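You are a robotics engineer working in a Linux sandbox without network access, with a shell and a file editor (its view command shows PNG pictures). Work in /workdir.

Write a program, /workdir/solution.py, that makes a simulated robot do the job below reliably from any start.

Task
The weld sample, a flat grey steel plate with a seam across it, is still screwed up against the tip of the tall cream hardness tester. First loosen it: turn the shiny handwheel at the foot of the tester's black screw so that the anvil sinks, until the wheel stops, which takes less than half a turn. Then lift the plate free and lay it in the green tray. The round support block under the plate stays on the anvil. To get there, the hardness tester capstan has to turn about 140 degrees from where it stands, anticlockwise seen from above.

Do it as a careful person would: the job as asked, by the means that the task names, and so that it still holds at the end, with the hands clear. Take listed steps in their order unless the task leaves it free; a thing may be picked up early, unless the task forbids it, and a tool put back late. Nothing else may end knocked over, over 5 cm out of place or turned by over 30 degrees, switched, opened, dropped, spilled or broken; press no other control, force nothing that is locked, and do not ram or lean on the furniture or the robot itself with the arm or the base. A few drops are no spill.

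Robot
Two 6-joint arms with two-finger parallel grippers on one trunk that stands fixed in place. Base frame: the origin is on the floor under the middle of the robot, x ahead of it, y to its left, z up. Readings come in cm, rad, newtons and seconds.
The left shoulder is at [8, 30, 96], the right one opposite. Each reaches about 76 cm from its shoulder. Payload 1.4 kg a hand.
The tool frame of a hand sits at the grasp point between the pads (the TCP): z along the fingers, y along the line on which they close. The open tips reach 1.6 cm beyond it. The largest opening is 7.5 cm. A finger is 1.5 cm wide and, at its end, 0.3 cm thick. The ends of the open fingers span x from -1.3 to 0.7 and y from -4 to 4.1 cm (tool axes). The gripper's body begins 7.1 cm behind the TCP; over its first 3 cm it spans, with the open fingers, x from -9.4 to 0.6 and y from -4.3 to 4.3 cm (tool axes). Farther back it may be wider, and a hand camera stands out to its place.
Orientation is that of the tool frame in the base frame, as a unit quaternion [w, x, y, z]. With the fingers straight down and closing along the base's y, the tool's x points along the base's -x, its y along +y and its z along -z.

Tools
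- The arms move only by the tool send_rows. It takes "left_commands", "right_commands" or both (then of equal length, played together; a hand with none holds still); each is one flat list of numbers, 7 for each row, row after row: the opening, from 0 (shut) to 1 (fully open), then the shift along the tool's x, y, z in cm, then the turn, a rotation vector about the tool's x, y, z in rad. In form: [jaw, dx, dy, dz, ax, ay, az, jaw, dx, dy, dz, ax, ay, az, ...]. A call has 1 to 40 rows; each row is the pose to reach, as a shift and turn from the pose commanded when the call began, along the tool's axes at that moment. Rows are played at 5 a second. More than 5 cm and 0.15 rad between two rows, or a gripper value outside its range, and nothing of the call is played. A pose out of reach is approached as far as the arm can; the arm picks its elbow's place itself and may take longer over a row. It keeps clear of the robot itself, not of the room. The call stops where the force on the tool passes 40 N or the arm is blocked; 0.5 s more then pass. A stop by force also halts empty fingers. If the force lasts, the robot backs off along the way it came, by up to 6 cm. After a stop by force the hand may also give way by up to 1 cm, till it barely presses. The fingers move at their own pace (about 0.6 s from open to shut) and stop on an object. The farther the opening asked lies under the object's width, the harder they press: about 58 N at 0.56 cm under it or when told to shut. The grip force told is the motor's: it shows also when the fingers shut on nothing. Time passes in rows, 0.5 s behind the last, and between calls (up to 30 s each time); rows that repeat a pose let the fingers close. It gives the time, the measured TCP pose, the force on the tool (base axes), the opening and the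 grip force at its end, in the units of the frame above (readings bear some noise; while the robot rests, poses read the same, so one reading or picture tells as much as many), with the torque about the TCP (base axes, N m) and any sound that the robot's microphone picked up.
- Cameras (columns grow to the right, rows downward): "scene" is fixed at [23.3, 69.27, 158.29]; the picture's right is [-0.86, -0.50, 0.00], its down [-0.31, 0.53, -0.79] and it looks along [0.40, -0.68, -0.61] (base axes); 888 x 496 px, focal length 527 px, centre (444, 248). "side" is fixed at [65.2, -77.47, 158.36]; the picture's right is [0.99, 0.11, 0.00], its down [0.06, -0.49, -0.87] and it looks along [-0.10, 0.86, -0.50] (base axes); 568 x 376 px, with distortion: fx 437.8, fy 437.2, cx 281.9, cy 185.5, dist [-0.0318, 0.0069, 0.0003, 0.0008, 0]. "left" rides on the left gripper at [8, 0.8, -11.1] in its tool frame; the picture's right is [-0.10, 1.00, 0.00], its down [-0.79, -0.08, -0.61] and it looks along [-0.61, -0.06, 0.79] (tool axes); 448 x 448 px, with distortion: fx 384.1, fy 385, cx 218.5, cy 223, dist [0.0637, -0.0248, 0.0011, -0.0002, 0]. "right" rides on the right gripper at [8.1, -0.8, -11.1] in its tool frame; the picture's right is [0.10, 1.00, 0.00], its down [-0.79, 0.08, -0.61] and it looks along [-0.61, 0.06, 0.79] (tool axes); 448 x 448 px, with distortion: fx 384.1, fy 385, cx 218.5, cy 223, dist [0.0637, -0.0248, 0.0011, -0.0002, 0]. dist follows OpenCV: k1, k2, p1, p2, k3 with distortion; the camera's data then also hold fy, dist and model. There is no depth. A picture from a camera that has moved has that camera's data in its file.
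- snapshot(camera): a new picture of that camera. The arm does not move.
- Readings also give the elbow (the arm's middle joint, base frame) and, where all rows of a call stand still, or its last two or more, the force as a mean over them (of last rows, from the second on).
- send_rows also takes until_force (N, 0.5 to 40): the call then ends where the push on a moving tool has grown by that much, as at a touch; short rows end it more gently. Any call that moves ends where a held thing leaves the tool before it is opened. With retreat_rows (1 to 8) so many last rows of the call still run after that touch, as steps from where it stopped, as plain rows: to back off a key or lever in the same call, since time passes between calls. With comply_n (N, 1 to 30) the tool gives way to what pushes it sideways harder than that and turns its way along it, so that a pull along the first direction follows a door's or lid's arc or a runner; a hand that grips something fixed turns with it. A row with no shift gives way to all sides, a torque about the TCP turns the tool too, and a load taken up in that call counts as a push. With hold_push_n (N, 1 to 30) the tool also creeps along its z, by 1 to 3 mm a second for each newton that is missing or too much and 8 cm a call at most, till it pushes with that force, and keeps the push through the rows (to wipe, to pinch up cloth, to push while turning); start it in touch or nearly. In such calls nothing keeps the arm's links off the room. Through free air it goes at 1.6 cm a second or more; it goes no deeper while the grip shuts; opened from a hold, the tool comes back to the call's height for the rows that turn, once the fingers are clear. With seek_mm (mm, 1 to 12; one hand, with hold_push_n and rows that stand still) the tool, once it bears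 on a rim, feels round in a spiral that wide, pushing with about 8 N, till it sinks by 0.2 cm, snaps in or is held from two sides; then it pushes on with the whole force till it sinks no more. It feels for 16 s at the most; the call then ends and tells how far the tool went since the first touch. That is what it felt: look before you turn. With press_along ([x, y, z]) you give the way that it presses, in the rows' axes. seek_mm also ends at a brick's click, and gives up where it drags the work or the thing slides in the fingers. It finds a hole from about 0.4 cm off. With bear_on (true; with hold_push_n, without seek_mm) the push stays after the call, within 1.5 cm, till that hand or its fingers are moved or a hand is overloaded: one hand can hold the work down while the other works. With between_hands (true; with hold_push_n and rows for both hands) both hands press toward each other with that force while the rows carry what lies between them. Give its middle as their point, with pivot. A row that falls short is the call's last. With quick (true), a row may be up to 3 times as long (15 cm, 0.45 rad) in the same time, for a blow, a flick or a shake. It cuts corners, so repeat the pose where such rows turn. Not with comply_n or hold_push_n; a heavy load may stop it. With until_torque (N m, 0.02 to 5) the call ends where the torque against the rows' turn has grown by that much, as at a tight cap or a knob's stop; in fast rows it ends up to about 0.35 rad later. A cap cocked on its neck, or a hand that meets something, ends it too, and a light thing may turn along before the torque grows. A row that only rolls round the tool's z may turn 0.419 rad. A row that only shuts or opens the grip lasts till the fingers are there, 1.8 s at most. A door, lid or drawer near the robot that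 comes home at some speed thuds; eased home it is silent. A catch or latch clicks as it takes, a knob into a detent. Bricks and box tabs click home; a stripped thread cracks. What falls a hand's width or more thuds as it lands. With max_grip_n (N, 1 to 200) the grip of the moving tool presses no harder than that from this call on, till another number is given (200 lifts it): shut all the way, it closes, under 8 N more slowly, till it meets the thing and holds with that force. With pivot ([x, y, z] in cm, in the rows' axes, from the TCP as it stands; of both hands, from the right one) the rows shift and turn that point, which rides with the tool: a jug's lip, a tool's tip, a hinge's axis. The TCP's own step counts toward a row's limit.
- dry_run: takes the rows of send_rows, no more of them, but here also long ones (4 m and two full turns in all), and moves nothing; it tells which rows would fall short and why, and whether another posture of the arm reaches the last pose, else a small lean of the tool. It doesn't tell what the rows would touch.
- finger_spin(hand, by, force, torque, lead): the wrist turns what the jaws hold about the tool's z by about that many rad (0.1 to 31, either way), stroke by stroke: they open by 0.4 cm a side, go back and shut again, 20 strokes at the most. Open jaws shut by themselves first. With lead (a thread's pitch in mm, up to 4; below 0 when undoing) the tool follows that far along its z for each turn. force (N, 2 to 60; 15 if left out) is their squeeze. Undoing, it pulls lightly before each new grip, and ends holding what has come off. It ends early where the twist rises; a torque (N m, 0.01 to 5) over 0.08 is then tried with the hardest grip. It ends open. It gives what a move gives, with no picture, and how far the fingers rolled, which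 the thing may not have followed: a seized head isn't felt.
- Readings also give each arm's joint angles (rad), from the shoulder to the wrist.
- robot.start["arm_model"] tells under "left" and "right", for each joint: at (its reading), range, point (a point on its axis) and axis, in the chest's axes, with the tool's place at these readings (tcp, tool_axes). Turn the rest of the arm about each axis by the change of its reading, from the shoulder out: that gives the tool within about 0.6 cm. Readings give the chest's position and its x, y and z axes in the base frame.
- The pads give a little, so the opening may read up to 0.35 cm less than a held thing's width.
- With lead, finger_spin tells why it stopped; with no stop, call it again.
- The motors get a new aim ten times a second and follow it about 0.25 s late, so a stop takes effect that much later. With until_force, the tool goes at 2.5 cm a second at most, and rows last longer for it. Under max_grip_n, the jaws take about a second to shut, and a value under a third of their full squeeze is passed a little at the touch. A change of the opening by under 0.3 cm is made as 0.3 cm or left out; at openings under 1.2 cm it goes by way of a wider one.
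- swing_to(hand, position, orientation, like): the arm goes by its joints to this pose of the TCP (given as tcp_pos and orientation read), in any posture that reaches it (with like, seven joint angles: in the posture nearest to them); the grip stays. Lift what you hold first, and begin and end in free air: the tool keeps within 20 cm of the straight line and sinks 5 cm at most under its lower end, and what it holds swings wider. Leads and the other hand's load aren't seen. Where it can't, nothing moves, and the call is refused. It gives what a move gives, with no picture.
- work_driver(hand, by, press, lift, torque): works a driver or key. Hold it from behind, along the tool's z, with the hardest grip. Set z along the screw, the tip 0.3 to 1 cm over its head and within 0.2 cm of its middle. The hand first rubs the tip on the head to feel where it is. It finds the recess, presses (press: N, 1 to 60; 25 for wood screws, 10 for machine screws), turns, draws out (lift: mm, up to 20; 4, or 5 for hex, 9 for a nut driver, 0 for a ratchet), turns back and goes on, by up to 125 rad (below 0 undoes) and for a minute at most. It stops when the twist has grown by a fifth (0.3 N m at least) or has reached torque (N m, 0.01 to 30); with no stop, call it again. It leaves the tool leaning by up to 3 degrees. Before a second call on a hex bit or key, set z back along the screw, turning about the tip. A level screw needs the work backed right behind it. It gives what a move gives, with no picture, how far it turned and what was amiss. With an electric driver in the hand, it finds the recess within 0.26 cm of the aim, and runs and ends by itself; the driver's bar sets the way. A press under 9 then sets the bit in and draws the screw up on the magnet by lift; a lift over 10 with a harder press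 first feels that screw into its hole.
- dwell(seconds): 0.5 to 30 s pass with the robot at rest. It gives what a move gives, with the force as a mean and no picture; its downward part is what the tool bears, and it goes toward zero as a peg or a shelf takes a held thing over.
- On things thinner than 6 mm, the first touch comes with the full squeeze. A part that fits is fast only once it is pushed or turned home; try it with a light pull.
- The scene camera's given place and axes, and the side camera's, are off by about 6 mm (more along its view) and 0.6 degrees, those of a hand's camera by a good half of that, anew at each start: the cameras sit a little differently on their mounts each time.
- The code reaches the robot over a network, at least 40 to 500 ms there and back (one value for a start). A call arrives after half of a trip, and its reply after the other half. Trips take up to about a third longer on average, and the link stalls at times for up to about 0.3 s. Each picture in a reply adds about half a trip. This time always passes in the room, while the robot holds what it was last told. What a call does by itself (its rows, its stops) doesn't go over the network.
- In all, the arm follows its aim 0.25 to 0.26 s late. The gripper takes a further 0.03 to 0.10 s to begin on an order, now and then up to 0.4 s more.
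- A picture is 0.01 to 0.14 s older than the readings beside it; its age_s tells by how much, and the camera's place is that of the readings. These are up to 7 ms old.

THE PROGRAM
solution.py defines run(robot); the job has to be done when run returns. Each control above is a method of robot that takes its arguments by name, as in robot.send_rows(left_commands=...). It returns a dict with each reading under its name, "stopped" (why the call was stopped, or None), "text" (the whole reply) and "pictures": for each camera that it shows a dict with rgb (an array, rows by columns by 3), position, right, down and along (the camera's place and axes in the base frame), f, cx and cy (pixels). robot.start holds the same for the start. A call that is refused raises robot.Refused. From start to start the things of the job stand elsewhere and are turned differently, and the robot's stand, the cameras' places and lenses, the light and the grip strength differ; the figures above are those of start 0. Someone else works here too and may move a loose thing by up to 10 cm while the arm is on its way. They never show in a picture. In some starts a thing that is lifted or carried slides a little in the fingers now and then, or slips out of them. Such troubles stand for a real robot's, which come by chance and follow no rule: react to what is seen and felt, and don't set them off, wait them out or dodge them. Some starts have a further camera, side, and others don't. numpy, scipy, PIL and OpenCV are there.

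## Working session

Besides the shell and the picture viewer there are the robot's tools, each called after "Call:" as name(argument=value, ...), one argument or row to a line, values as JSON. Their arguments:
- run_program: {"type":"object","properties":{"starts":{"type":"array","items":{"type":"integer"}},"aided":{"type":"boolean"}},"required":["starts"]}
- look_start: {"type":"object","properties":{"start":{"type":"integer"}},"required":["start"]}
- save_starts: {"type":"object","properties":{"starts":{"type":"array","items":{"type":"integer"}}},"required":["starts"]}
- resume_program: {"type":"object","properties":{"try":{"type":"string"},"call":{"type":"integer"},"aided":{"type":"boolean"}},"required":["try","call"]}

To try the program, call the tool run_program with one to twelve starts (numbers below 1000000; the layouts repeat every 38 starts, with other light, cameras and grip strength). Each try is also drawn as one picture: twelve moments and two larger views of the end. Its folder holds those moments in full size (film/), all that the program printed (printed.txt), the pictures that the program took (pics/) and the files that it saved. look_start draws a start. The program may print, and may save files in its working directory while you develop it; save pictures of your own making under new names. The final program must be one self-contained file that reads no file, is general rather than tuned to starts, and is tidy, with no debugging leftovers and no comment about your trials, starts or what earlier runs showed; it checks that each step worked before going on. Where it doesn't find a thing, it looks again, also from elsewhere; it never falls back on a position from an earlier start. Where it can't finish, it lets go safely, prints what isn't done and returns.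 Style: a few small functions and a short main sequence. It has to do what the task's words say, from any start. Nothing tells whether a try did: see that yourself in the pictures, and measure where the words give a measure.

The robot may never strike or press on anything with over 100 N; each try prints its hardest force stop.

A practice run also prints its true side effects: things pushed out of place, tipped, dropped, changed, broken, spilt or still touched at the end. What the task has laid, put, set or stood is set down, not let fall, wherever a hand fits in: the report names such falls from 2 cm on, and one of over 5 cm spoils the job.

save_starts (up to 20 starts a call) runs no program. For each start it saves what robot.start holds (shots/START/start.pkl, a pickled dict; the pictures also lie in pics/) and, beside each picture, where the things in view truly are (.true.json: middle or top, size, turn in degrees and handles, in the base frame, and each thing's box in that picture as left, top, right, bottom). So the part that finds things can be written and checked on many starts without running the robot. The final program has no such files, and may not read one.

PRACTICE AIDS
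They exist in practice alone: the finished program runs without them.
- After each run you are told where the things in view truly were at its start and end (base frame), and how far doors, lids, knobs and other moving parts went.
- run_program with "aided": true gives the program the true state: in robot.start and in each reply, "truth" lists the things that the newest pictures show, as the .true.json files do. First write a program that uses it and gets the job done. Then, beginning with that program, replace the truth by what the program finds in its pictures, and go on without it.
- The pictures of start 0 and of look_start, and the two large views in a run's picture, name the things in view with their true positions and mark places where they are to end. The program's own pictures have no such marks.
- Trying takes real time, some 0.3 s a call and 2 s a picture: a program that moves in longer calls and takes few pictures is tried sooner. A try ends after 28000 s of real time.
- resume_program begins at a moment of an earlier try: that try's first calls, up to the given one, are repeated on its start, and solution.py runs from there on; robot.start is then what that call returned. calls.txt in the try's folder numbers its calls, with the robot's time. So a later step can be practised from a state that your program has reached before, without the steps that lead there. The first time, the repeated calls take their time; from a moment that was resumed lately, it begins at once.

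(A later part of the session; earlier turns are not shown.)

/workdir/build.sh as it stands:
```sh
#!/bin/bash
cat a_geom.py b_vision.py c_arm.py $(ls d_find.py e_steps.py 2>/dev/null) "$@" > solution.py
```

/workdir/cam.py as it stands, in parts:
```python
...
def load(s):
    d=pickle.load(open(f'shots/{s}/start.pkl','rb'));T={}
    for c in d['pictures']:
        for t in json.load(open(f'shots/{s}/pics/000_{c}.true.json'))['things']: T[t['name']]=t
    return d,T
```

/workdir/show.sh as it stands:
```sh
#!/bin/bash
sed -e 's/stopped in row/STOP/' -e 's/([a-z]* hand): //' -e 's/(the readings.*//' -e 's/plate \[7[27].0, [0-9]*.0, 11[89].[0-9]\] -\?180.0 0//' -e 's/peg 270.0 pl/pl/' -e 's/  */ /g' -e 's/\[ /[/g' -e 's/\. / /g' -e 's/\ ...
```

```bash
cd /workdir && for r in 022_start14 029_start39 030_start39 038_start50 043_start51; do echo == $r; ./show.sh $r 170 | grep -B3 -A4 -m1 "left the tool" | cut -c1-170; done; echo; for r in 022_start16 024_start49 026_start52 037_start50; do echo == $r; ./show.sh $r 170 | grep -B3 -A2 "STOP 1[89]" | cut -c1-170; done
```

```text
== 022_start14
#36 fit 0.63 [-0.1 -0.2 -0 ] [-0.1 0.1 -0.2]
#41 l6 [74.6 20 119.8] [1 -13 -0] e [-0.1 0.3 0.9] lag 1.4 F [-5 -0 -2] w 7.51 sl 0.39 
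#44 grip 0 5.97 54.2 
#45 l40 [57.5 16.8 124.5] [3 -27 -6] e [-0.1 13.4 38.1] lag 0.0 F [1 1 2] w 0.0 sl 1.51 STOP 20 (left): the held thing left the tool; the commanded pose is now heard: thu
 truth plate [61.4, 18.8, 86.8] -176.0 0 tray [61.9, -20.2] 179.0
#47 grip 7.5 7.45 0.1 
#48 l9 [50.6 16.9 124.3] [3 -27 -6] e [-0 0 -0.3] lag 0.4 F [4 -1 1] w 7.45 sl 1.79 
#49 l20 [33.3 35.9 103.1] [19 85 19] e [-0.1 0 0.2] lag 0.5 F [-0 -1 -1] w 7.45 sl 1.22 
== 029_start39
#34 l3 [61.9 8.1 119 ] [1 -22 0] e [0.2 0.5 0.4] lag 0.5 F [-1 -2 0] w 7.47 sl 1.25 
 ~ 1 1#36 fit 0.66 [-0.7 -0.6 -0.2] [-0 1.9 -0.3]
 ~ 0 1 ~ 3 10 ~ 0 -2 ~ 3 3 ~ -1 0 ~ 2 1 ~ 1 1 ~ 1 1 ~ 1 1 ~ -4 -12 ~ 0 1#48 grip 0 6.01 49.9 
#49 l40 [50.1 5.8 121.2] [3 -29 -10] e [-1.3 8.3 34.8] lag 0.0 F [0 -1 0] w 0.0 sl 1.65 STOP 18 (left): the held thing left the tool; the commanded pose is now heard: thu
 truth plate [50.6, 4.0, 86.8] 173.0 0 tray [56.9, -39.2] 179.0
#51 grip 7.5 7.5 0.0 
#52 l9 [43 5.7 121 ] [2 -28 -10] e [-0.1 -0.1 -0.2] lag 0.5 F [3 -3 0] w 7.5 sl 1.85 
#53 l20 [33.8 36.4 102.3] [14 84 14] e [0.1 0.1 -0.2] lag 0.3 F [-3 -1 -1] w 7.5 sl 1.25 
== 030_start39
 ~ 4 5 ~ 0 -3#38 fit 0.60 [-0.2 -0.2 -0 ] [-0.2 0.2 -0.2]
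 ~ 2 1 ~ 0 2 ~ 3 2 ~ -1 1 ~ 1 2 ~ 1 -1 ~ 2 1 ~ 0 0 ~ 1 1#48 l3 [70.2 7.8 119 ] [1 -12 0] e [0 0 0.1] lag 1.0 F [-11 5 -4] w 7.47 sl 0.50 
#49 grip 0 5.98 50.4 
#50 l40 [51.9 -1 110.1] [2 -13 -11] e [0.5 1.5 23.7] lag 0.0 F [0 -1 0] w 0.0 sl 1.52 STOP 25 (left): the held thing left the tool; the commanded pose is now heard: thud
 truth plate [54.3, -2.8, 86.8] 179.0 0 tray [56.9, -39.2] 179.0
#52 grip 7.5 7.5 0.1 
#53 l9 [44.8 -1.1 109.8] [1 -12 -11] e [-0.1 -0.1 -0.3] lag 0.5 F [3 -4 -0] w 7.5 sl 1.74 
#54 l18 [33.7 36.5 102.3] [12 84 12] e [0 0.2 -0.2] lag 0.3 F [-5 -2 -4] w 7.5 sl 1.27 
== 038_start50
 ~ 2 7 ~ 2 1 ~ 1 3 ~ 1 1 ~ 0 1 ~ 1 0 ~ 1 0 ~ 3 0 ~ -1 0 ~ 2 1#50 grip 0 5.84 60.0 
#52 l2 [56 2.5 93 ] [1 -13 -6] e [0.6 -0.6 6.6] lag 6.7 F [-4 3 6] w 5.84 sl 1.55 load -6.2
#53 l31 [56.1 3.6 93.1] [3 -14 -6] e [0.8 0.5 6.7] lag 8.0 F [-0 -0 0] w 5.84 sl 1.56 STOP 31 (left): the arm was blocked; the commanded pose is now the measu load 7.3
#54 l30 [53.1 3.9 87.5] [3 -5 -4] e [-0.2 0.8 1.1] lag 0.0 F [2 0 0] w 0.0 sl 1.68 STOP 28 (left): the held thing left the tool; the commanded pose is now 
 truth plate [56.5, 0.0, 86.8] -179.0 0 tray [61.9, -14.8] 179.0
#56 grip 7.5 7.49 0.1 
#57 l17 [46.1 3.4 100.4] [2 -3 -2] e [-0 -0.4 -0.6] lag 0.4 F [2 -2 -2] w 7.49 sl 1.88 
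#58 l15 [33.5 36.1 103 ] [18 85 18] e [0.1 0.2 0.1] lag 0.1 F [-6 -1 -5] w 7.49 sl 1.22 
== 043_start51
 ~ -2 4 ~ 3 3#37 fit 0.62 [-0.1 0.5 0.2] [0.2 0.1 0.1]
 ~ 3 3 ~ -2 2 ~ 1 3 ~ 1 1 ~ -1 1 ~ 1 0 ~ 0 1 ~ 1 0 ~ -1 1#47 l4 [75.8 24.5 119 ] [-1 -12 0] e [-0 0.2 0.1] lag 1.3 F [-16 1 -5] w 7.48 sl 0.62 
#48 grip 0 5.96 53.8 
#50 l2 [55.3 -0.1 88.4] [15 -3 -2] e [0.3 -0.6 2 ] lag 0.0 F [-1 1 0] w 0.0 sl 1.49 STOP 2 (left): the held thing left the tool; the commanded pose is now t
 truth plate [56.1, 1.1, 86.8] -161.0 0 tray [61.9, -20.6] 179.0
#52 grip 7.5 7.5 0.1 
#53 l15 [48.2 0 100.5] [15 -3 -2] e [-0.1 -0 -0.5] lag 0.4 F [3 -3 -2] w 7.5 sl 1.73 
#54 l16 [33.8 35.9 103.3] [14 84 14] e [-0 -0.1 0.1] lag 0.3 F [-4 -1 -4] w 7.5 sl 1.22 

== 022_start16
#106 fit 0.79 [-0.1 0.4 0.1] [-0.2 0.1 -0.1]
#110 r8 [48 -8.4 88.7] [0 59 1] e [-0 -0 2.3] lag 3.2 F [0 3 11] w 7.49 sl 1.00 
#111 grip 0 5.97 56.9 
#112 r25 [50.6 -18.3 102.8] [1 42 3] e [2.3 10.1 4.6] lag 0.0 F [-2 -0 -2] w 0.0 sl 1.17 STOP 19 (right): the held thing left the tool; the commanded pose is now
 truth plate [53.0, -13.2, 86.8] -174.0 0 tray [56.9, -29.0] 179.0
#114 grip 6.35 6.3 0.1 
== 024_start49
#58 fit 0.81 [0 -0.3 -0.1] [-0.1 -0.3 -0.3]
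#63 r8 [50.2 2.1 88 ] [1 59 1] e [0.4 0.2 1.5] lag 2.6 F [1 4 9] w 7.5 sl 0.79 
#64 grip 0 6.0 50.9 
#65 r31 [53.5 -4 103.2] [23 38 2] e [-1.4 25.9 5 ] lag 0.0 F [-0 -0 -1] w 0.0 sl 1.08 STOP 18 (right): the held thing left the tool; the commanded pose is now
 truth plate [52.5, -2.8, 86.8] -171.0 0 tray [55.1, -22.4] 91.0
#67 grip 0 0.0 37.8 
== 026_start52
#88 fit 0.80 [0.1 -0.1 -0.2] [0.4 0 0 ]
#93 r8 [59.8 1.8 87.4] [12 44 0] e [0.5 0.2 1.3] lag 2.5 F [1 4 9] w 7.49 sl 1.08 
#94 grip 0 5.99 54.4 
#95 r25 [59.2 -8.7 104 ] [6 33 6] e [5.4 10 5.8] lag 0.0 F [-0 -0 0] w 0.0 sl 1.23 STOP 19 (right): the held thing left the tool; the commanded pose is now
 truth plate [57.2, -6.1, 86.8] -179.0 0 tray [61.9, -20.2] 179.0
#97 grip 0 0.0 41.3 
== 037_start50
#95 fit 0.79 [-0.2 0 -0 ] [-0.4 -0.5 -0.2]
#100 r9 [57 2.9 88.1] [0 43 0] e [0.2 0.1 2 ] lag 3.1 F [-4 -0 6] w 7.49 sl 0.75 
#101 grip 0 5.97 60.4 
#102 r23 [56.9 -7.8 104.5] [1 32 7] e [3.8 5.9 6.3] lag 0.0 F [1 2 -1] w 0.0 sl 1.09 STOP 19 (right): the held thing left the tool; the commanded pose is now
 truth peg 267.8 plate [56.3, -5.5, 86.8] 172.0 0 tray [61.8, -16.3] 179.0
#104 grip 0 0.0 32.3 
```

```bash
cd /workdir && python - <<'E'
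import json,numpy as np
c=json.load(open('runs/046_start26/pics/039_scene.json'));print(c)
p=np.array(c['position']);
for uv in [(290,155),(385,350)]:
    u=uv[0]*888/640;v=(uv[1]-21)*888/640
    d=np.array(c['along'])+(u-c['cx'])/c['f']*np.array(c['right'])+(v-c['cy'])/c['f']*np.array(c['down'])
    for z in (125,120,115,110,105,100,86,60,40,20,0): print(uv,z,(p+d*(z-p[2])/d[2]).round(1))
E
python - <<'E'
import cv2
a=cv2.imread('/workdir/runs/046_start26/film/07_77s.png')
cv2.imwrite('/workdir/v/s26b.png',cv2.resize(a[100:390,180:520],None,fx=3,fy=3,interpolation=cv2.INTER_CUBIC))
E
```

```text
{'position': [16.11, 44.83, 180.07], 'right': [-0.7993, -0.6009, 0.0], 'down': [-0.5047, 0.6715, -0.5426], 'along': [0.326, -0.4337, -0.84], 'f': 654.8, 'cx': 444.0, 'cy': 248.0, 'age_s': 0.045}
(290, 155) 125 [ 45.8  12.8 125. ]
(290, 155) 120 [ 48.5   9.9 120. ]
(290, 155) 115 [ 51.2   6.9 115. ]
(290, 155) 110 [ 53.8   4.  110. ]
(290, 155) 105 [ 56.5   1.1 105. ]
(290, 155) 100 [ 59.2  -1.8 100. ]
(290, 155) 86 [66.8 -9.9 86. ]
(290, 155) 60 [ 80.8 -25.1  60. ]
(290, 155) 40 [ 91.5 -36.7  40. ]
(290, 155) 20 [102.3 -48.4  20. ]
(290, 155) 0 [113.1 -60.   -0. ]
(385, 350) 125 [ 19.1  28.4 125. ]
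(385, 350) 120 [ 19.4  26.9 120. ]
(385, 350) 115 [ 19.7  25.4 115. ]
(385, 350) 110 [ 19.9  23.9 110. ]
(385, 350) 105 [ 20.2  22.4 105. ]
(385, 350) 100 [ 20.5  20.9 100. ]
(385, 350) 86 [21.2 16.7 86. ]
(385, 350) 60 [22.7  8.9 60. ]
(385, 350) 40 [23.7  3.  40. ]
(385, 350) 20 [24.8 -3.  20. ]
(385, 350) 0 [25.9 -9.   0. ]
```

View /workdir/v/s26b.png

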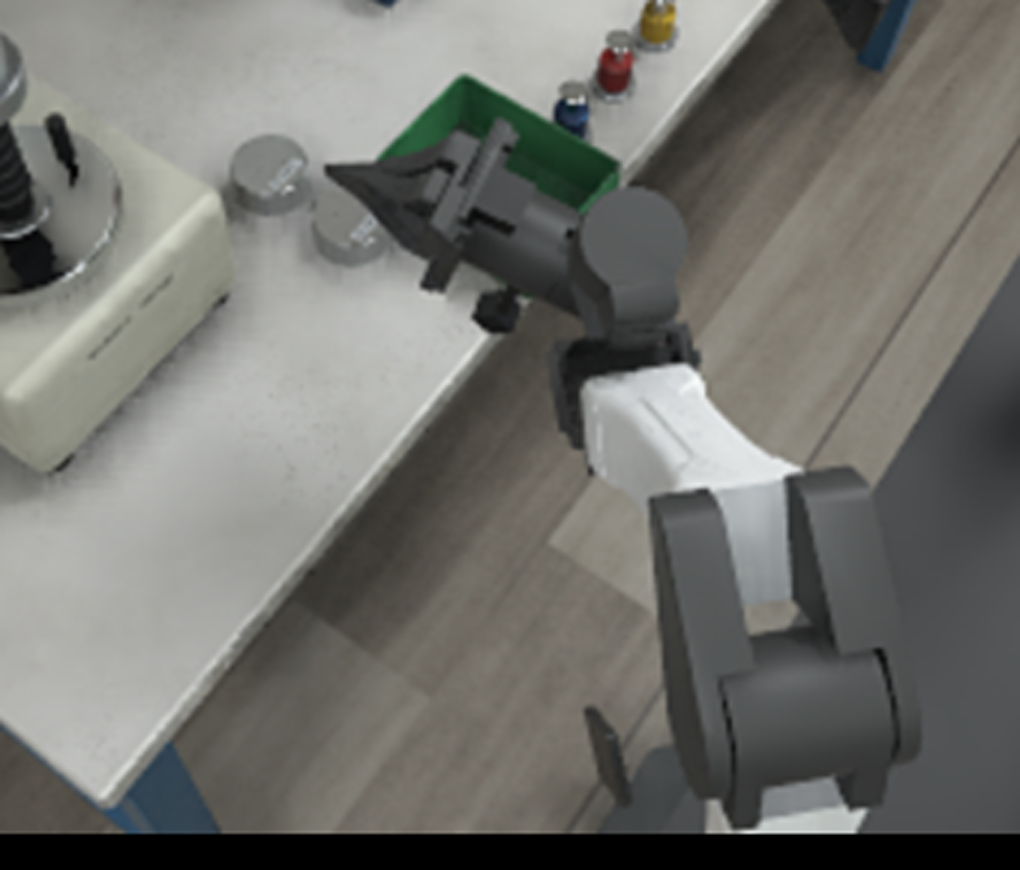

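```bash
cd /workdir && ./build.sh && cmp solution.py final_v3.py && cmp solution.py runs/046_start26/solution.py && echo same
```

```text
same
```

Call:
run_program(
  starts=[32,33,34,35,36,37],
)

```text
start 32: the program ran to its end; ended at 173 s after 93 calls; force stops 0; side effects: none; picture: runs/048_start32/film.png
truly, at the start (base frame, cm): hardness tester capstan middle [74.1, -4.9, 100.2], turned to 140.4 degrees (shut 0.0, open 1260.0); weld sample middle [72.0, -5.0, 119.2], turned -180.0 degrees; tested tray inside top [51.3, -33.4, 86.4], turned -87.0 degrees; tested tray middle [51.3, -33.4, 89.0], turned -87.0 degrees; spring plunger middle [56.2, -50.5, 87.8], turned -90.0 degrees; blue plunger pin middle [56.2, -50.5, 90.4], slid to -0.0 (shut 0.0, open 1.8); hardness test block middle [64.7, -31.5, 87.5], turned -90.0 degrees; spring plunger middle [56.2, -57.5, 87.8], turned -90.0 degrees; red plunger pin middle [56.2, -57.5, 90.4], slid to -0.0 (shut 0.0, open 1.8); hardness test block middle [73.2, -31.5, 87.5], turned -90.0 degrees; spring plunger middle [56.2, -64.5, 87.8], turned -90.0 degrees; yellow plunger pin middle [56.2, -64.5, 90.4], slid to -0.0 (shut 0.0, open 1.8)
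truly, at the end (base frame, cm): hardness tester capstan middle [74.2, -5.1, 100.2], turned to -0.0 degrees (shut 0.0, open 1260.0); weld sample middle [51.6, -33.1, 87.2], turned 92.0 degrees; tested tray inside top [51.3, -33.4, 86.4], turned -87.0 degrees; tested tray middle [51.3, -33.4, 89.0], turned -87.0 degrees; blue plunger pin middle [56.2, -50.5, 90.4], slid to -0.0 (shut 0.0, open 1.8); spring plunger middle [56.2, -50.5, 87.8], turned -90.0 degrees; red plunger pin middle [56.2, -57.5, 90.4], slid to -0.0 (shut 0.0, open 1.8); spring plunger middle [56.2, -57.5, 87.8], turned -90.0 degrees; hardness test block middle [64.7, -31.5, 87.5], turned -90.0 degrees; yellow plunger pin middle [56.2, -64.5, 90.4], slid to -0.0 (shut 0.0, open 1.8); spring plunger middle [56.2, -64.5, 87.8], turned -90.0 degrees
truly, parts that move: hardness tester capstan turns from 0 (shut) to 1260 (open) degrees: 140.4 at the start, -0 to 140.4 on the way, -0 at the end; blue plunger pin slides from 0 (shut) to 18 (open) mm: -0 at the start, -0 to -0 on the way, -0 at the end; red plunger pin slides from 0 (shut) to 18 (open) mm: -0 at the start, -0 to -0 on the way, -0 at the end; yellow plunger pin slides from 0 (shut) to 18 (open) mm: -0 at the start, -0 to -0 on the way, -0 at the end; hardness tester anvil slides from 0 (shut) to 35 (open) mm: 3.9 at the start, -0 to 3.9 on the way, -0 at the end; hardness tester indenter slides from 0 (shut) to 6 (open) mm: -0 at the start, -0 to -0 on the way, -0 at the end; hardness tester start button slides from 0 (shut) to 3 (open) mm: -0 at the start, -0 to -0 on the way, -0 at the end; hardness tester power button slides from 0 (shut) to 3 (open) mm: -0 at the start, -0 to -0 on the way, -0 at the end

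start 33: the program ran to its end; ended at 248 s after 119 calls; force stops 0; side effects: none; picture: runs/048_start33/film.png
truly, at the start (base frame, cm): hardness tester capstan middle [74.1, 5.1, 100.2], turned to 140.4 degrees (shut 0.0, open 1260.0); weld sample middle [72.0, 5.0, 119.2], turned -180.0 degrees; tested tray inside top [56.0, -20.8, 86.4], turned -87.0 degrees; tested tray middle [56.0, -20.8, 89.0], turned -87.0 degrees; spring plunger middle [62.9, -34.0, 87.8], turned -90.0 degrees; blue plunger pin middle [62.9, -34.0, 90.4], slid to -0.0 (shut 0.0, open 1.8); spring plunger middle [62.9, -41.0, 87.8], turned -90.0 degrees; red plunger pin middle [62.9, -41.0, 90.4], slid to -0.0 (shut 0.0, open 1.8); spring plunger middle [62.9, -48.0, 87.8], turned -90.0 degrees; yellow plunger pin middle [62.9, -48.0, 90.4], slid to -0.0 (shut 0.0, open 1.8); hardness test block middle [71.4, -15.0, 87.5], turned -90.0 degrees; hardness test block middle [79.9, -15.0, 87.5], turned -90.0 degrees; spring tester power button middle [78.4, -42.8, 107.5], slid to -0.0 (shut 0.0, open 0.3); rubber test block middle [56.2, -72.0, 87.2], turned -90.0 degrees
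truly, at the end (base frame, cm): hardness tester capstan middle [74.2, 4.9, 100.2], turned to -0.0 degrees (shut 0.0, open 1260.0); weld sample middle [56.4, -20.9, 87.2], turned -93.0 degrees; tested tray inside top [55.9, -20.8, 86.4], turned -87.0 degrees; tested tray middle [55.9, -20.8, 89.0], turned -87.0 degrees; blue plunger pin middle [62.9, -34.0, 90.4], slid to -0.0 (shut 0.0, open 1.8); red plunger pin middle [62.9, -41.0, 90.4], slid to -0.0 (shut 0.0, open 1.8); spring plunger middle [62.9, -34.0, 87.8], turned -90.0 degrees; spring plunger middle [62.9, -41.0, 87.8], turned -90.0 degrees; yellow plunger pin middle [62.9, -48.0, 90.4], slid to -0.0 (shut 0.0, open 1.8); spring plunger middle [62.9, -48.0, 87.8], turned -90.0 degrees; rubber test block middle [56.2, -72.0, 87.2], turned -90.0 degrees
truly, parts that move: hardness tester capstan turns from 0 (shut) to 1260 (open) degrees: 140.4 at the start, -0 to 140.4 on the way, -0 at the end; blue plunger pin slides from 0 (shut) to 18 (open) mm: -0 at the start, -0 to -0 on the way, -0 at the end; red plunger pin slides from 0 (shut) to 18 (open) mm: -0 at the start, -0 to -0 on the way, -0 at the end; yellow plunger pin slides from 0 (shut) to 18 (open) mm: -0 at the start, -0 to -0 on the way, -0 at the end; spring tester power button slides from 0 (shut) to 3 (open) mm: -0 at the start, -0 to -0 on the way, -0 at the end; hardness tester anvil slides from 0 (shut) to 35 (open) mm: 3.9 at the start, -0 to 3.9 on the way, -0 at the end; hardness tester indenter slides from 0 (shut) to 6 (open) mm: -0 at the start, -0 to -0 on the way, -0 at the end; hardness tester power button slides from 0 (shut) to 3 (open) mm: -0 at the start, -0 to -0 on the way, -0 at the end

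start 34: the program ran to its end; ended at 175 s after 87 calls; force stops 0; side effects: none; picture: runs/048_start34/film.png
truly, at the start (base frame, cm): hardness tester capstan middle [74.1, 5.1, 100.2], turned to 140.4 degrees (shut 0.0, open 1260.0); weld sample middle [72.0, 5.0, 119.2], turned -180.0 degrees; tested tray inside top [51.9, -32.3, 86.4], turned -103.0 degrees; tested tray middle [51.9, -32.3, 89.0], turned -103.0 degrees; spring plunger middle [56.2, -46.8, 87.8], turned -90.0 degrees; blue plunger pin middle [56.2, -46.8, 90.4], slid to -0.0 (shut 0.0, open 1.8); hardness test block middle [64.7, -27.8, 87.5], turned -90.0 degrees; spring plunger middle [56.2, -53.8, 87.8], turned -90.0 degrees; red plunger pin middle [56.2, -53.8, 90.4], slid to -0.0 (shut 0.0, open 1.8); yellow plunger pin middle [56.2, -60.8, 90.4], slid to -0.0 (shut 0.0, open 1.8); hardness test block middle [73.2, -27.8, 87.5], turned -90.0 degrees
truly, at the end (base frame, cm): hardness tester capstan middle [74.2, 4.9, 100.2], turned to -0.0 degrees (shut 0.0, open 1260.0); weld sample middle [52.1, -30.5, 87.2], turned 78.0 degrees; tested tray inside top [51.8, -32.3, 86.4], turned -103.0 degrees; tested tray middle [51.8, -32.3, 89.0], turned -103.0 degrees; blue plunger pin middle [56.2, -46.8, 90.4], slid to -0.0 (shut 0.0, open 1.8); spring plunger middle [56.2, -46.8, 87.8], turned -90.0 degrees; red plunger pin middle [56.2, -53.8, 90.4], slid to -0.0 (shut 0.0, open 1.8); spring plunger middle [56.2, -53.8, 87.8], turned -90.0 degrees; yellow plunger pin middle [56.2, -60.8, 90.4], slid to -0.0 (shut 0.0, open 1.8); spring plunger middle [56.2, -60.8, 87.8], turned -90.0 degrees; hardness test block middle [64.7, -27.8, 87.5], turned -90.0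 degrees
truly, parts that move: hardness tester capstan turns from 0 (shut) to 1260 (open) degrees: 140.4 at the start, -0 to 140.4 on the way, -0 at the end; blue plunger pin slides from 0 (shut) to 18 (open) mm: -0 at the start, -0 to -0 on the way, -0 at the end; red plunger pin slides from 0 (shut) to 18 (open) mm: -0 at the start, -0 to -0 on the way, -0 at the end; yellow plunger pin slides from 0 (shut) to 18 (open) mm: -0 at the start, -0 to -0 on the way, -0 at the end; hardness tester anvil slides from 0 (shut) to 35 (open) mm: 3.9 at the start, -0 to 3.9 on the way, -0 at the end; hardness tester indenter slides from 0 (shut) to 6 (open) mm: -0 at the start, -0 to -0 on the way, -0 at the end; hardness tester power button slides from 0 (shut) to 3 (open) mm: -0 at the start, -0 to -0 on the way, -0 at the end; hardness tester start button slides from 0 (shut) to 3 (open) mm: -0 at the start, -0 to -0 on the way, -0 at the end

start 35: the program ran to its end; ended at 149 s after 87 calls; force stops 0; side effects: none; picture: runs/048_start35/film.png
truly, at the start (base frame, cm): hardness tester capstan middle [74.1, 5.1, 100.2], turned to 140.4 degrees (shut 0.0, open 1260.0); weld sample middle [72.0, 5.0, 119.2], turned -180.0 degrees; tested tray inside top [52.1, -24.2, 86.4], turned 179.0 degrees; spring plunger middle [51.4, -34.0, 87.8], turned -90.0 degrees; blue plunger pin middle [51.4, -34.0, 90.4], slid to -0.0 (shut 0.0, open 1.8); tested tray middle [52.1, -24.2, 89.0], turned 179.0 degrees; spring plunger middle [51.4, -41.0, 87.8], turned -90.0 degrees; red plunger pin middle [51.4, -41.0, 90.4], slid to -0.0 (shut 0.0, open 1.8); spring plunger middle [51.4, -48.0, 87.8], turned -90.0 degrees; yellow plunger pin middle [51.4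, -48.0, 90.4], slid to -0.0 (shut 0.0, open 1.8); hardness test block middle [59.9, -15.0, 87.5], turned -90.0 degrees; hardness test block middle [68.4, -15.0, 87.5], turned -90.0 degrees
truly, at the end (base frame, cm): hardness tester capstan middle [74.2, 4.9, 100.2], turned to -0.0 degrees (shut 0.0, open 1260.0); weld sample middle [52.9, -25.0, 87.2], turned -180.0 degrees; tested tray inside top [51.9, -24.4, 86.4], turned 179.0 degrees; blue plunger pin middle [51.4, -34.0, 90.4], slid to -0.0 (shut 0.0, open 1.8); red plunger pin middle [51.4, -41.0, 90.4], slid to -0.0 (shut 0.0, open 1.8); spring plunger middle [51.4, -34.0, 87.8], turned -90.0 degrees; spring plunger middle [51.4, -41.0, 87.8], turned -90.0 degrees; yellow plunger pin middle [51.4, -48.0, 90.4], slid to -0.0 (shut 0.0, open 1.8); tested tray middle [51.9, -24.4, 89.0], turned 179.0 degrees; spring plunger middle [51.4, -48.0, 87.8], turned -90.0 degrees; hardness test block middle [59.9, -15.0, 87.5], turned -90.0 degrees
truly, parts that move: hardness tester capstan turns from 0 (shut) to 1260 (open) degrees: 140.4 at the start, -0 to 140.4 on the way, -0 at the end; blue plunger pin slides from 0 (shut) to 18 (open) mm: -0 at the start, -0 to -0 on the way, -0 at the end; red plunger pin slides from 0 (shut) to 18 (open) mm: -0 at the start, -0 to -0 on the way, -0 at the end; yellow plunger pin slides from 0 (shut) to 18 (open) mm: -0 at the start, -0 to -0 on the way, -0 at the end; hardness tester anvil slides from 0 (shut) to 35 (open) mm: 3.9 at the start, 0 to 3.9 on the way, -0 at the end; hardness tester indenter slides from 0 (shut) to 6 (open) mm: -0 at the start, -0 to -0 on the way, -0 at the end; hardness tester power button slides from 0 (shut) to 3 (open) mm: -0 at the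 start, -0 to -0 on the way, -0 at the end; hardness tester start button slides from 0 (shut) to 3 (open) mm: -0 at the start, -0 to -0 on the way, -0 at the end

start 36: the program ran to its end; ended at 152 s after 83 calls; force stops 0; side effects: none; picture: runs/048_start36/film.png
truly, at the start (base frame, cm): hardness tester capstan middle [79.1, 20.1, 100.2], turned to 140.4 degrees (shut 0.0, open 1260.0); weld sample middle [77.0, 20.0, 119.2], turned -180.0 degrees; tested tray inside top [61.9, -24.5, 86.4], turned 179.0 degrees; spring plunger middle [61.2, -34.3, 87.8], turned -90.0 degrees; blue plunger pin middle [61.2, -34.3, 90.4], slid to -0.0 (shut 0.0, open 1.8); tested tray middle [61.9, -24.5, 89.0], turned 179.0 degrees; spring plunger middle [61.2, -41.3, 87.8], turned -90.0 degrees; red plunger pin middle [61.2, -41.3, 90.4], slid to -0.0 (shut 0.0, open 1.8); hardness test block middle [69.7, -15.3, 87.5], turned -90.0 degrees; rubber test block middle [61.2, -57.0, 87.2], turned -90.0 degrees; rubber test block middle [61.2, -64.5, 87.2], turned -90.0 degrees; hardness test block middle [78.2, -15.3, 87.5], turned -90.0 degrees
truly, at the end (base frame, cm): hardness tester capstan middle [79.2, 19.9, 100.2], turned to -0.0 degrees (shut 0.0, open 1260.0); weld sample middle [63.1, -24.7, 87.2], turned -179.0 degrees; tested tray inside top [61.9, -24.5, 86.4], turned 179.0 degrees; blue plunger pin middle [61.2, -34.3, 90.4], slid to -0.0 (shut 0.0, open 1.8); red plunger pin middle [61.2, -41.3, 90.4], slid to -0.0 (shut 0.0, open 1.8); spring plunger middle [61.2, -34.3, 87.8], turned -90.0 degrees; spring plunger middle [61.2, -41.3, 87.8], turned -90.0 degrees; tested tray middle [61.9, -24.5, 89.0], turned 179.0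 degrees; rubber test block middle [61.2, -57.0, 87.2], turned -90.0 degrees; rubber test block middle [61.2, -64.5, 87.2], turned -90.0 degrees; hardness test block middle [69.7, -15.3, 87.5], turned -90.0 degrees
truly, parts that move: hardness tester capstan turns from 0 (shut) to 1260 (open) degrees: 140.4 at the start, -0 to 140.4 on the way, -0 at the end; blue plunger pin slides from 0 (shut) to 18 (open) mm: -0 at the start, -0 to -0 on the way, -0 at the end; red plunger pin slides from 0 (shut) to 18 (open) mm: -0 at the start, -0 to -0 on the way, -0 at the end; hardness tester anvil slides from 0 (shut) to 35 (open) mm: 3.9 at the start, -0 to 3.9 on the way, -0 at the end; hardness tester power button slides from 0 (shut) to 3 (open) mm: -0 at the start, -0 to -0 on the way, -0 at the end; hardness tester indenter slides from 0 (shut) to 6 (open) mm: -0 at the start, -0 to -0 on the way, -0 at the end; hardness tester start button slides from 0 (shut) to 3 (open) mm: -0 at the start, -0 to -0 on the way, -0 at the end; spring tester power button slides from 0 (shut) to 3 (open) mm: -0 at the start, -0 to -0 on the way, -0 at the end

start 37: the program ran to its end; ended at 146 s after 85 calls; force stops 0; side effects: none; picture: runs/048_start37/film.png
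truly, at the start (base frame, cm): hardness tester capstan middle [79.1, 20.1, 100.2], turned to 140.4 degrees (shut 0.0, open 1260.0); weld sample middle [77.0, 20.0, 119.2], turned -180.0 degrees; tested tray inside top [58.0, -9.2, 86.4], turned 179.0 degrees; spring plunger middle [57.3, -33.0, 87.8], turned -90.0 degrees; spring plunger middle [57.3, -26.0, 87.8], turned -90.0 degrees; yellow plunger pin middle [57.3, -33.0, 90.4], slid to -0.0 (shut 0.0, open 1.8); red plunger pin middle [57.3, -26.0, 90.4], slid to -0.0 (shut 0.0, open 1.8); spring plunger middle [57.3, -19.0, 87.8], turned -90.0 degrees; blue plunger pin middle [57.3, -19.0, 90.4], slid to -0.0 (shut 0.0, open 1.8); tested tray middle [58.0, -9.2, 89.0], turned 179.0 degrees; rubber test block middle [61.2, -57.0, 87.2], turned -90.0 degrees; hardness test block middle [65.8, 0.0, 87.5], turned -90.0 degrees
truly, at the end (base frame, cm): hardness tester capstan middle [79.2, 19.9, 100.2], turned to -0.0 degrees (shut 0.0, open 1260.0); weld sample middle [59.3, -8.9, 87.2], turned -179.0 degrees; tested tray inside top [58.0, -9.2, 86.4], turned 179.0 degrees; yellow plunger pin middle [57.3, -33.0, 90.4], slid to -0.0 (shut 0.0, open 1.8); spring plunger middle [57.3, -33.0, 87.8], turned -90.0 degrees; red plunger pin middle [57.3, -26.0, 90.4], slid to -0.0 (shut 0.0, open 1.8); spring plunger middle [57.3, -26.0, 87.8], turned -90.0 degrees; blue plunger pin middle [57.3, -19.0, 90.4], slid to -0.0 (shut 0.0, open 1.8); spring plunger middle [57.3, -19.0, 87.8], turned -90.0 degrees; rubber test block middle [61.2, -57.0, 87.2], turned -90.0 degrees; tested tray middle [58.0, -9.2, 89.0], turned 179.0 degrees; rubber test block middle [61.2, -64.5, 87.2], turned -90.0 degrees
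truly, parts that move: hardness tester capstan turns from 0 (shut) to 1260 (open) degrees: 140.4 at the start, -0 to 140.4 on the way, -0 at the end; yellow plunger pin slides from 0 (shut) to 18 (open) mm: -0 at the start, -0 to -0 on the way, -0 at the end; red plunger pin slides from 0 (shut) to 18 (open) mm: -0 at the start, -0 to -0 on the way, -0 at the end; blue plunger pin slides from 0 (shut) to 18 (open) mm: -0 at the start, -0 to -0 on the way, -0 at the end; hardness tester anvil slides from 0 (shut) to 35 (open) mm: 3.9 at the start, -0 to 3.9 on the way, -0 at the end; hardness tester indenter slides from 0 (shut) to 6 (open) mm: -0 at the start, -0 to -0 on the way, -0 at the end; hardness tester power button slides from 0 (shut) to 3 (open) mm: -0 at the start, -0 to -0 on the way, -0 at the end; hardness tester start button slides from 0 (shut) to 3 (open) mm: -0 at the start, -0 to -0 on the way, -0 at the end
```

```bash
cd /workdir; for d in runs/046_start2[7-9] runs/046_start3* runs/048_*; do echo "$d: printed=[$(cat $d/printed.txt)] calls=$(wc -l < $d/calls.txt) pics: $(ls $d/pics/*.png | sed -e 's/.*_//' -e 's/.png//' | cut -c1-2 | tr '\n' ' ' | sed -e 's/le/L/g' -e 's/ri/R/g' -e 's/sc/S/g' -e 's/si/D/g' -e 's/ //g')"; done
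python - <<'E'
import cv2,numpy as np,glob
ims=[]
for d in sorted(glob.glob('runs/046_start*')+glob.glob('runs/048_start*')):
    f=sorted(glob.glob(d+'/film/*.png'))[-1]
    im=cv2.imread(f)[21:379];im=cv2.resize(im,(520,291),interpolation=cv2.INTER_AREA)
    cv2.putText(im,d[-2:],(5,25),0,0.9,(0,255,255),2);ims.append(im)
cv2.imwrite('v/ends.png',np.vstack([np.hstack(ims[i:i+3]) for i in range(0,12,3)]))
E
```

```text
runs/046_start27: printed=[] calls=146 pics: LRSDSSLLLLLLLLLSLLSRRRRRRRSRRRRRRRSRRRR
runs/046_start28: printed=[] calls=81 pics: LRSDSSLLLLLLLLLSLLSRRRR
runs/046_start29: printed=[] calls=125 pics: LRSDSSLLLLLLLLLSLLSRRRRRRRRSRRRR
runs/046_start30: printed=[] calls=102 pics: LRSDSSLLLLLLLLLSLLSRRRRLLLSLLLL
runs/046_start31: printed=[] calls=88 pics: LRSDSSLLLLLLLLLSLLSRRRR
runs/048_start32: printed=[] calls=93 pics: LRSDSSRRRRRRRRRSDRRSRRRRRR
runs/048_start33: printed=[] calls=119 pics: LRSDSSLLLLLLLLLSDLLSRRRRRRRRSRRRRR
runs/048_start34: printed=[] calls=87 pics: LRSDSSLLLLLLLLLSDLLSRRRRR
runs/048_start35: printed=[] calls=87 pics: LRSDSSLLLLLLLLLSDLLSDRRRR
runs/048_start36: printed=[] calls=83 pics: LRSDSSLLLLLLLLLSLLSRRRR
runs/048_start37: printed=[] calls=85 pics: LRSDSSLLLLLLLLLSLLSRRRR
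```

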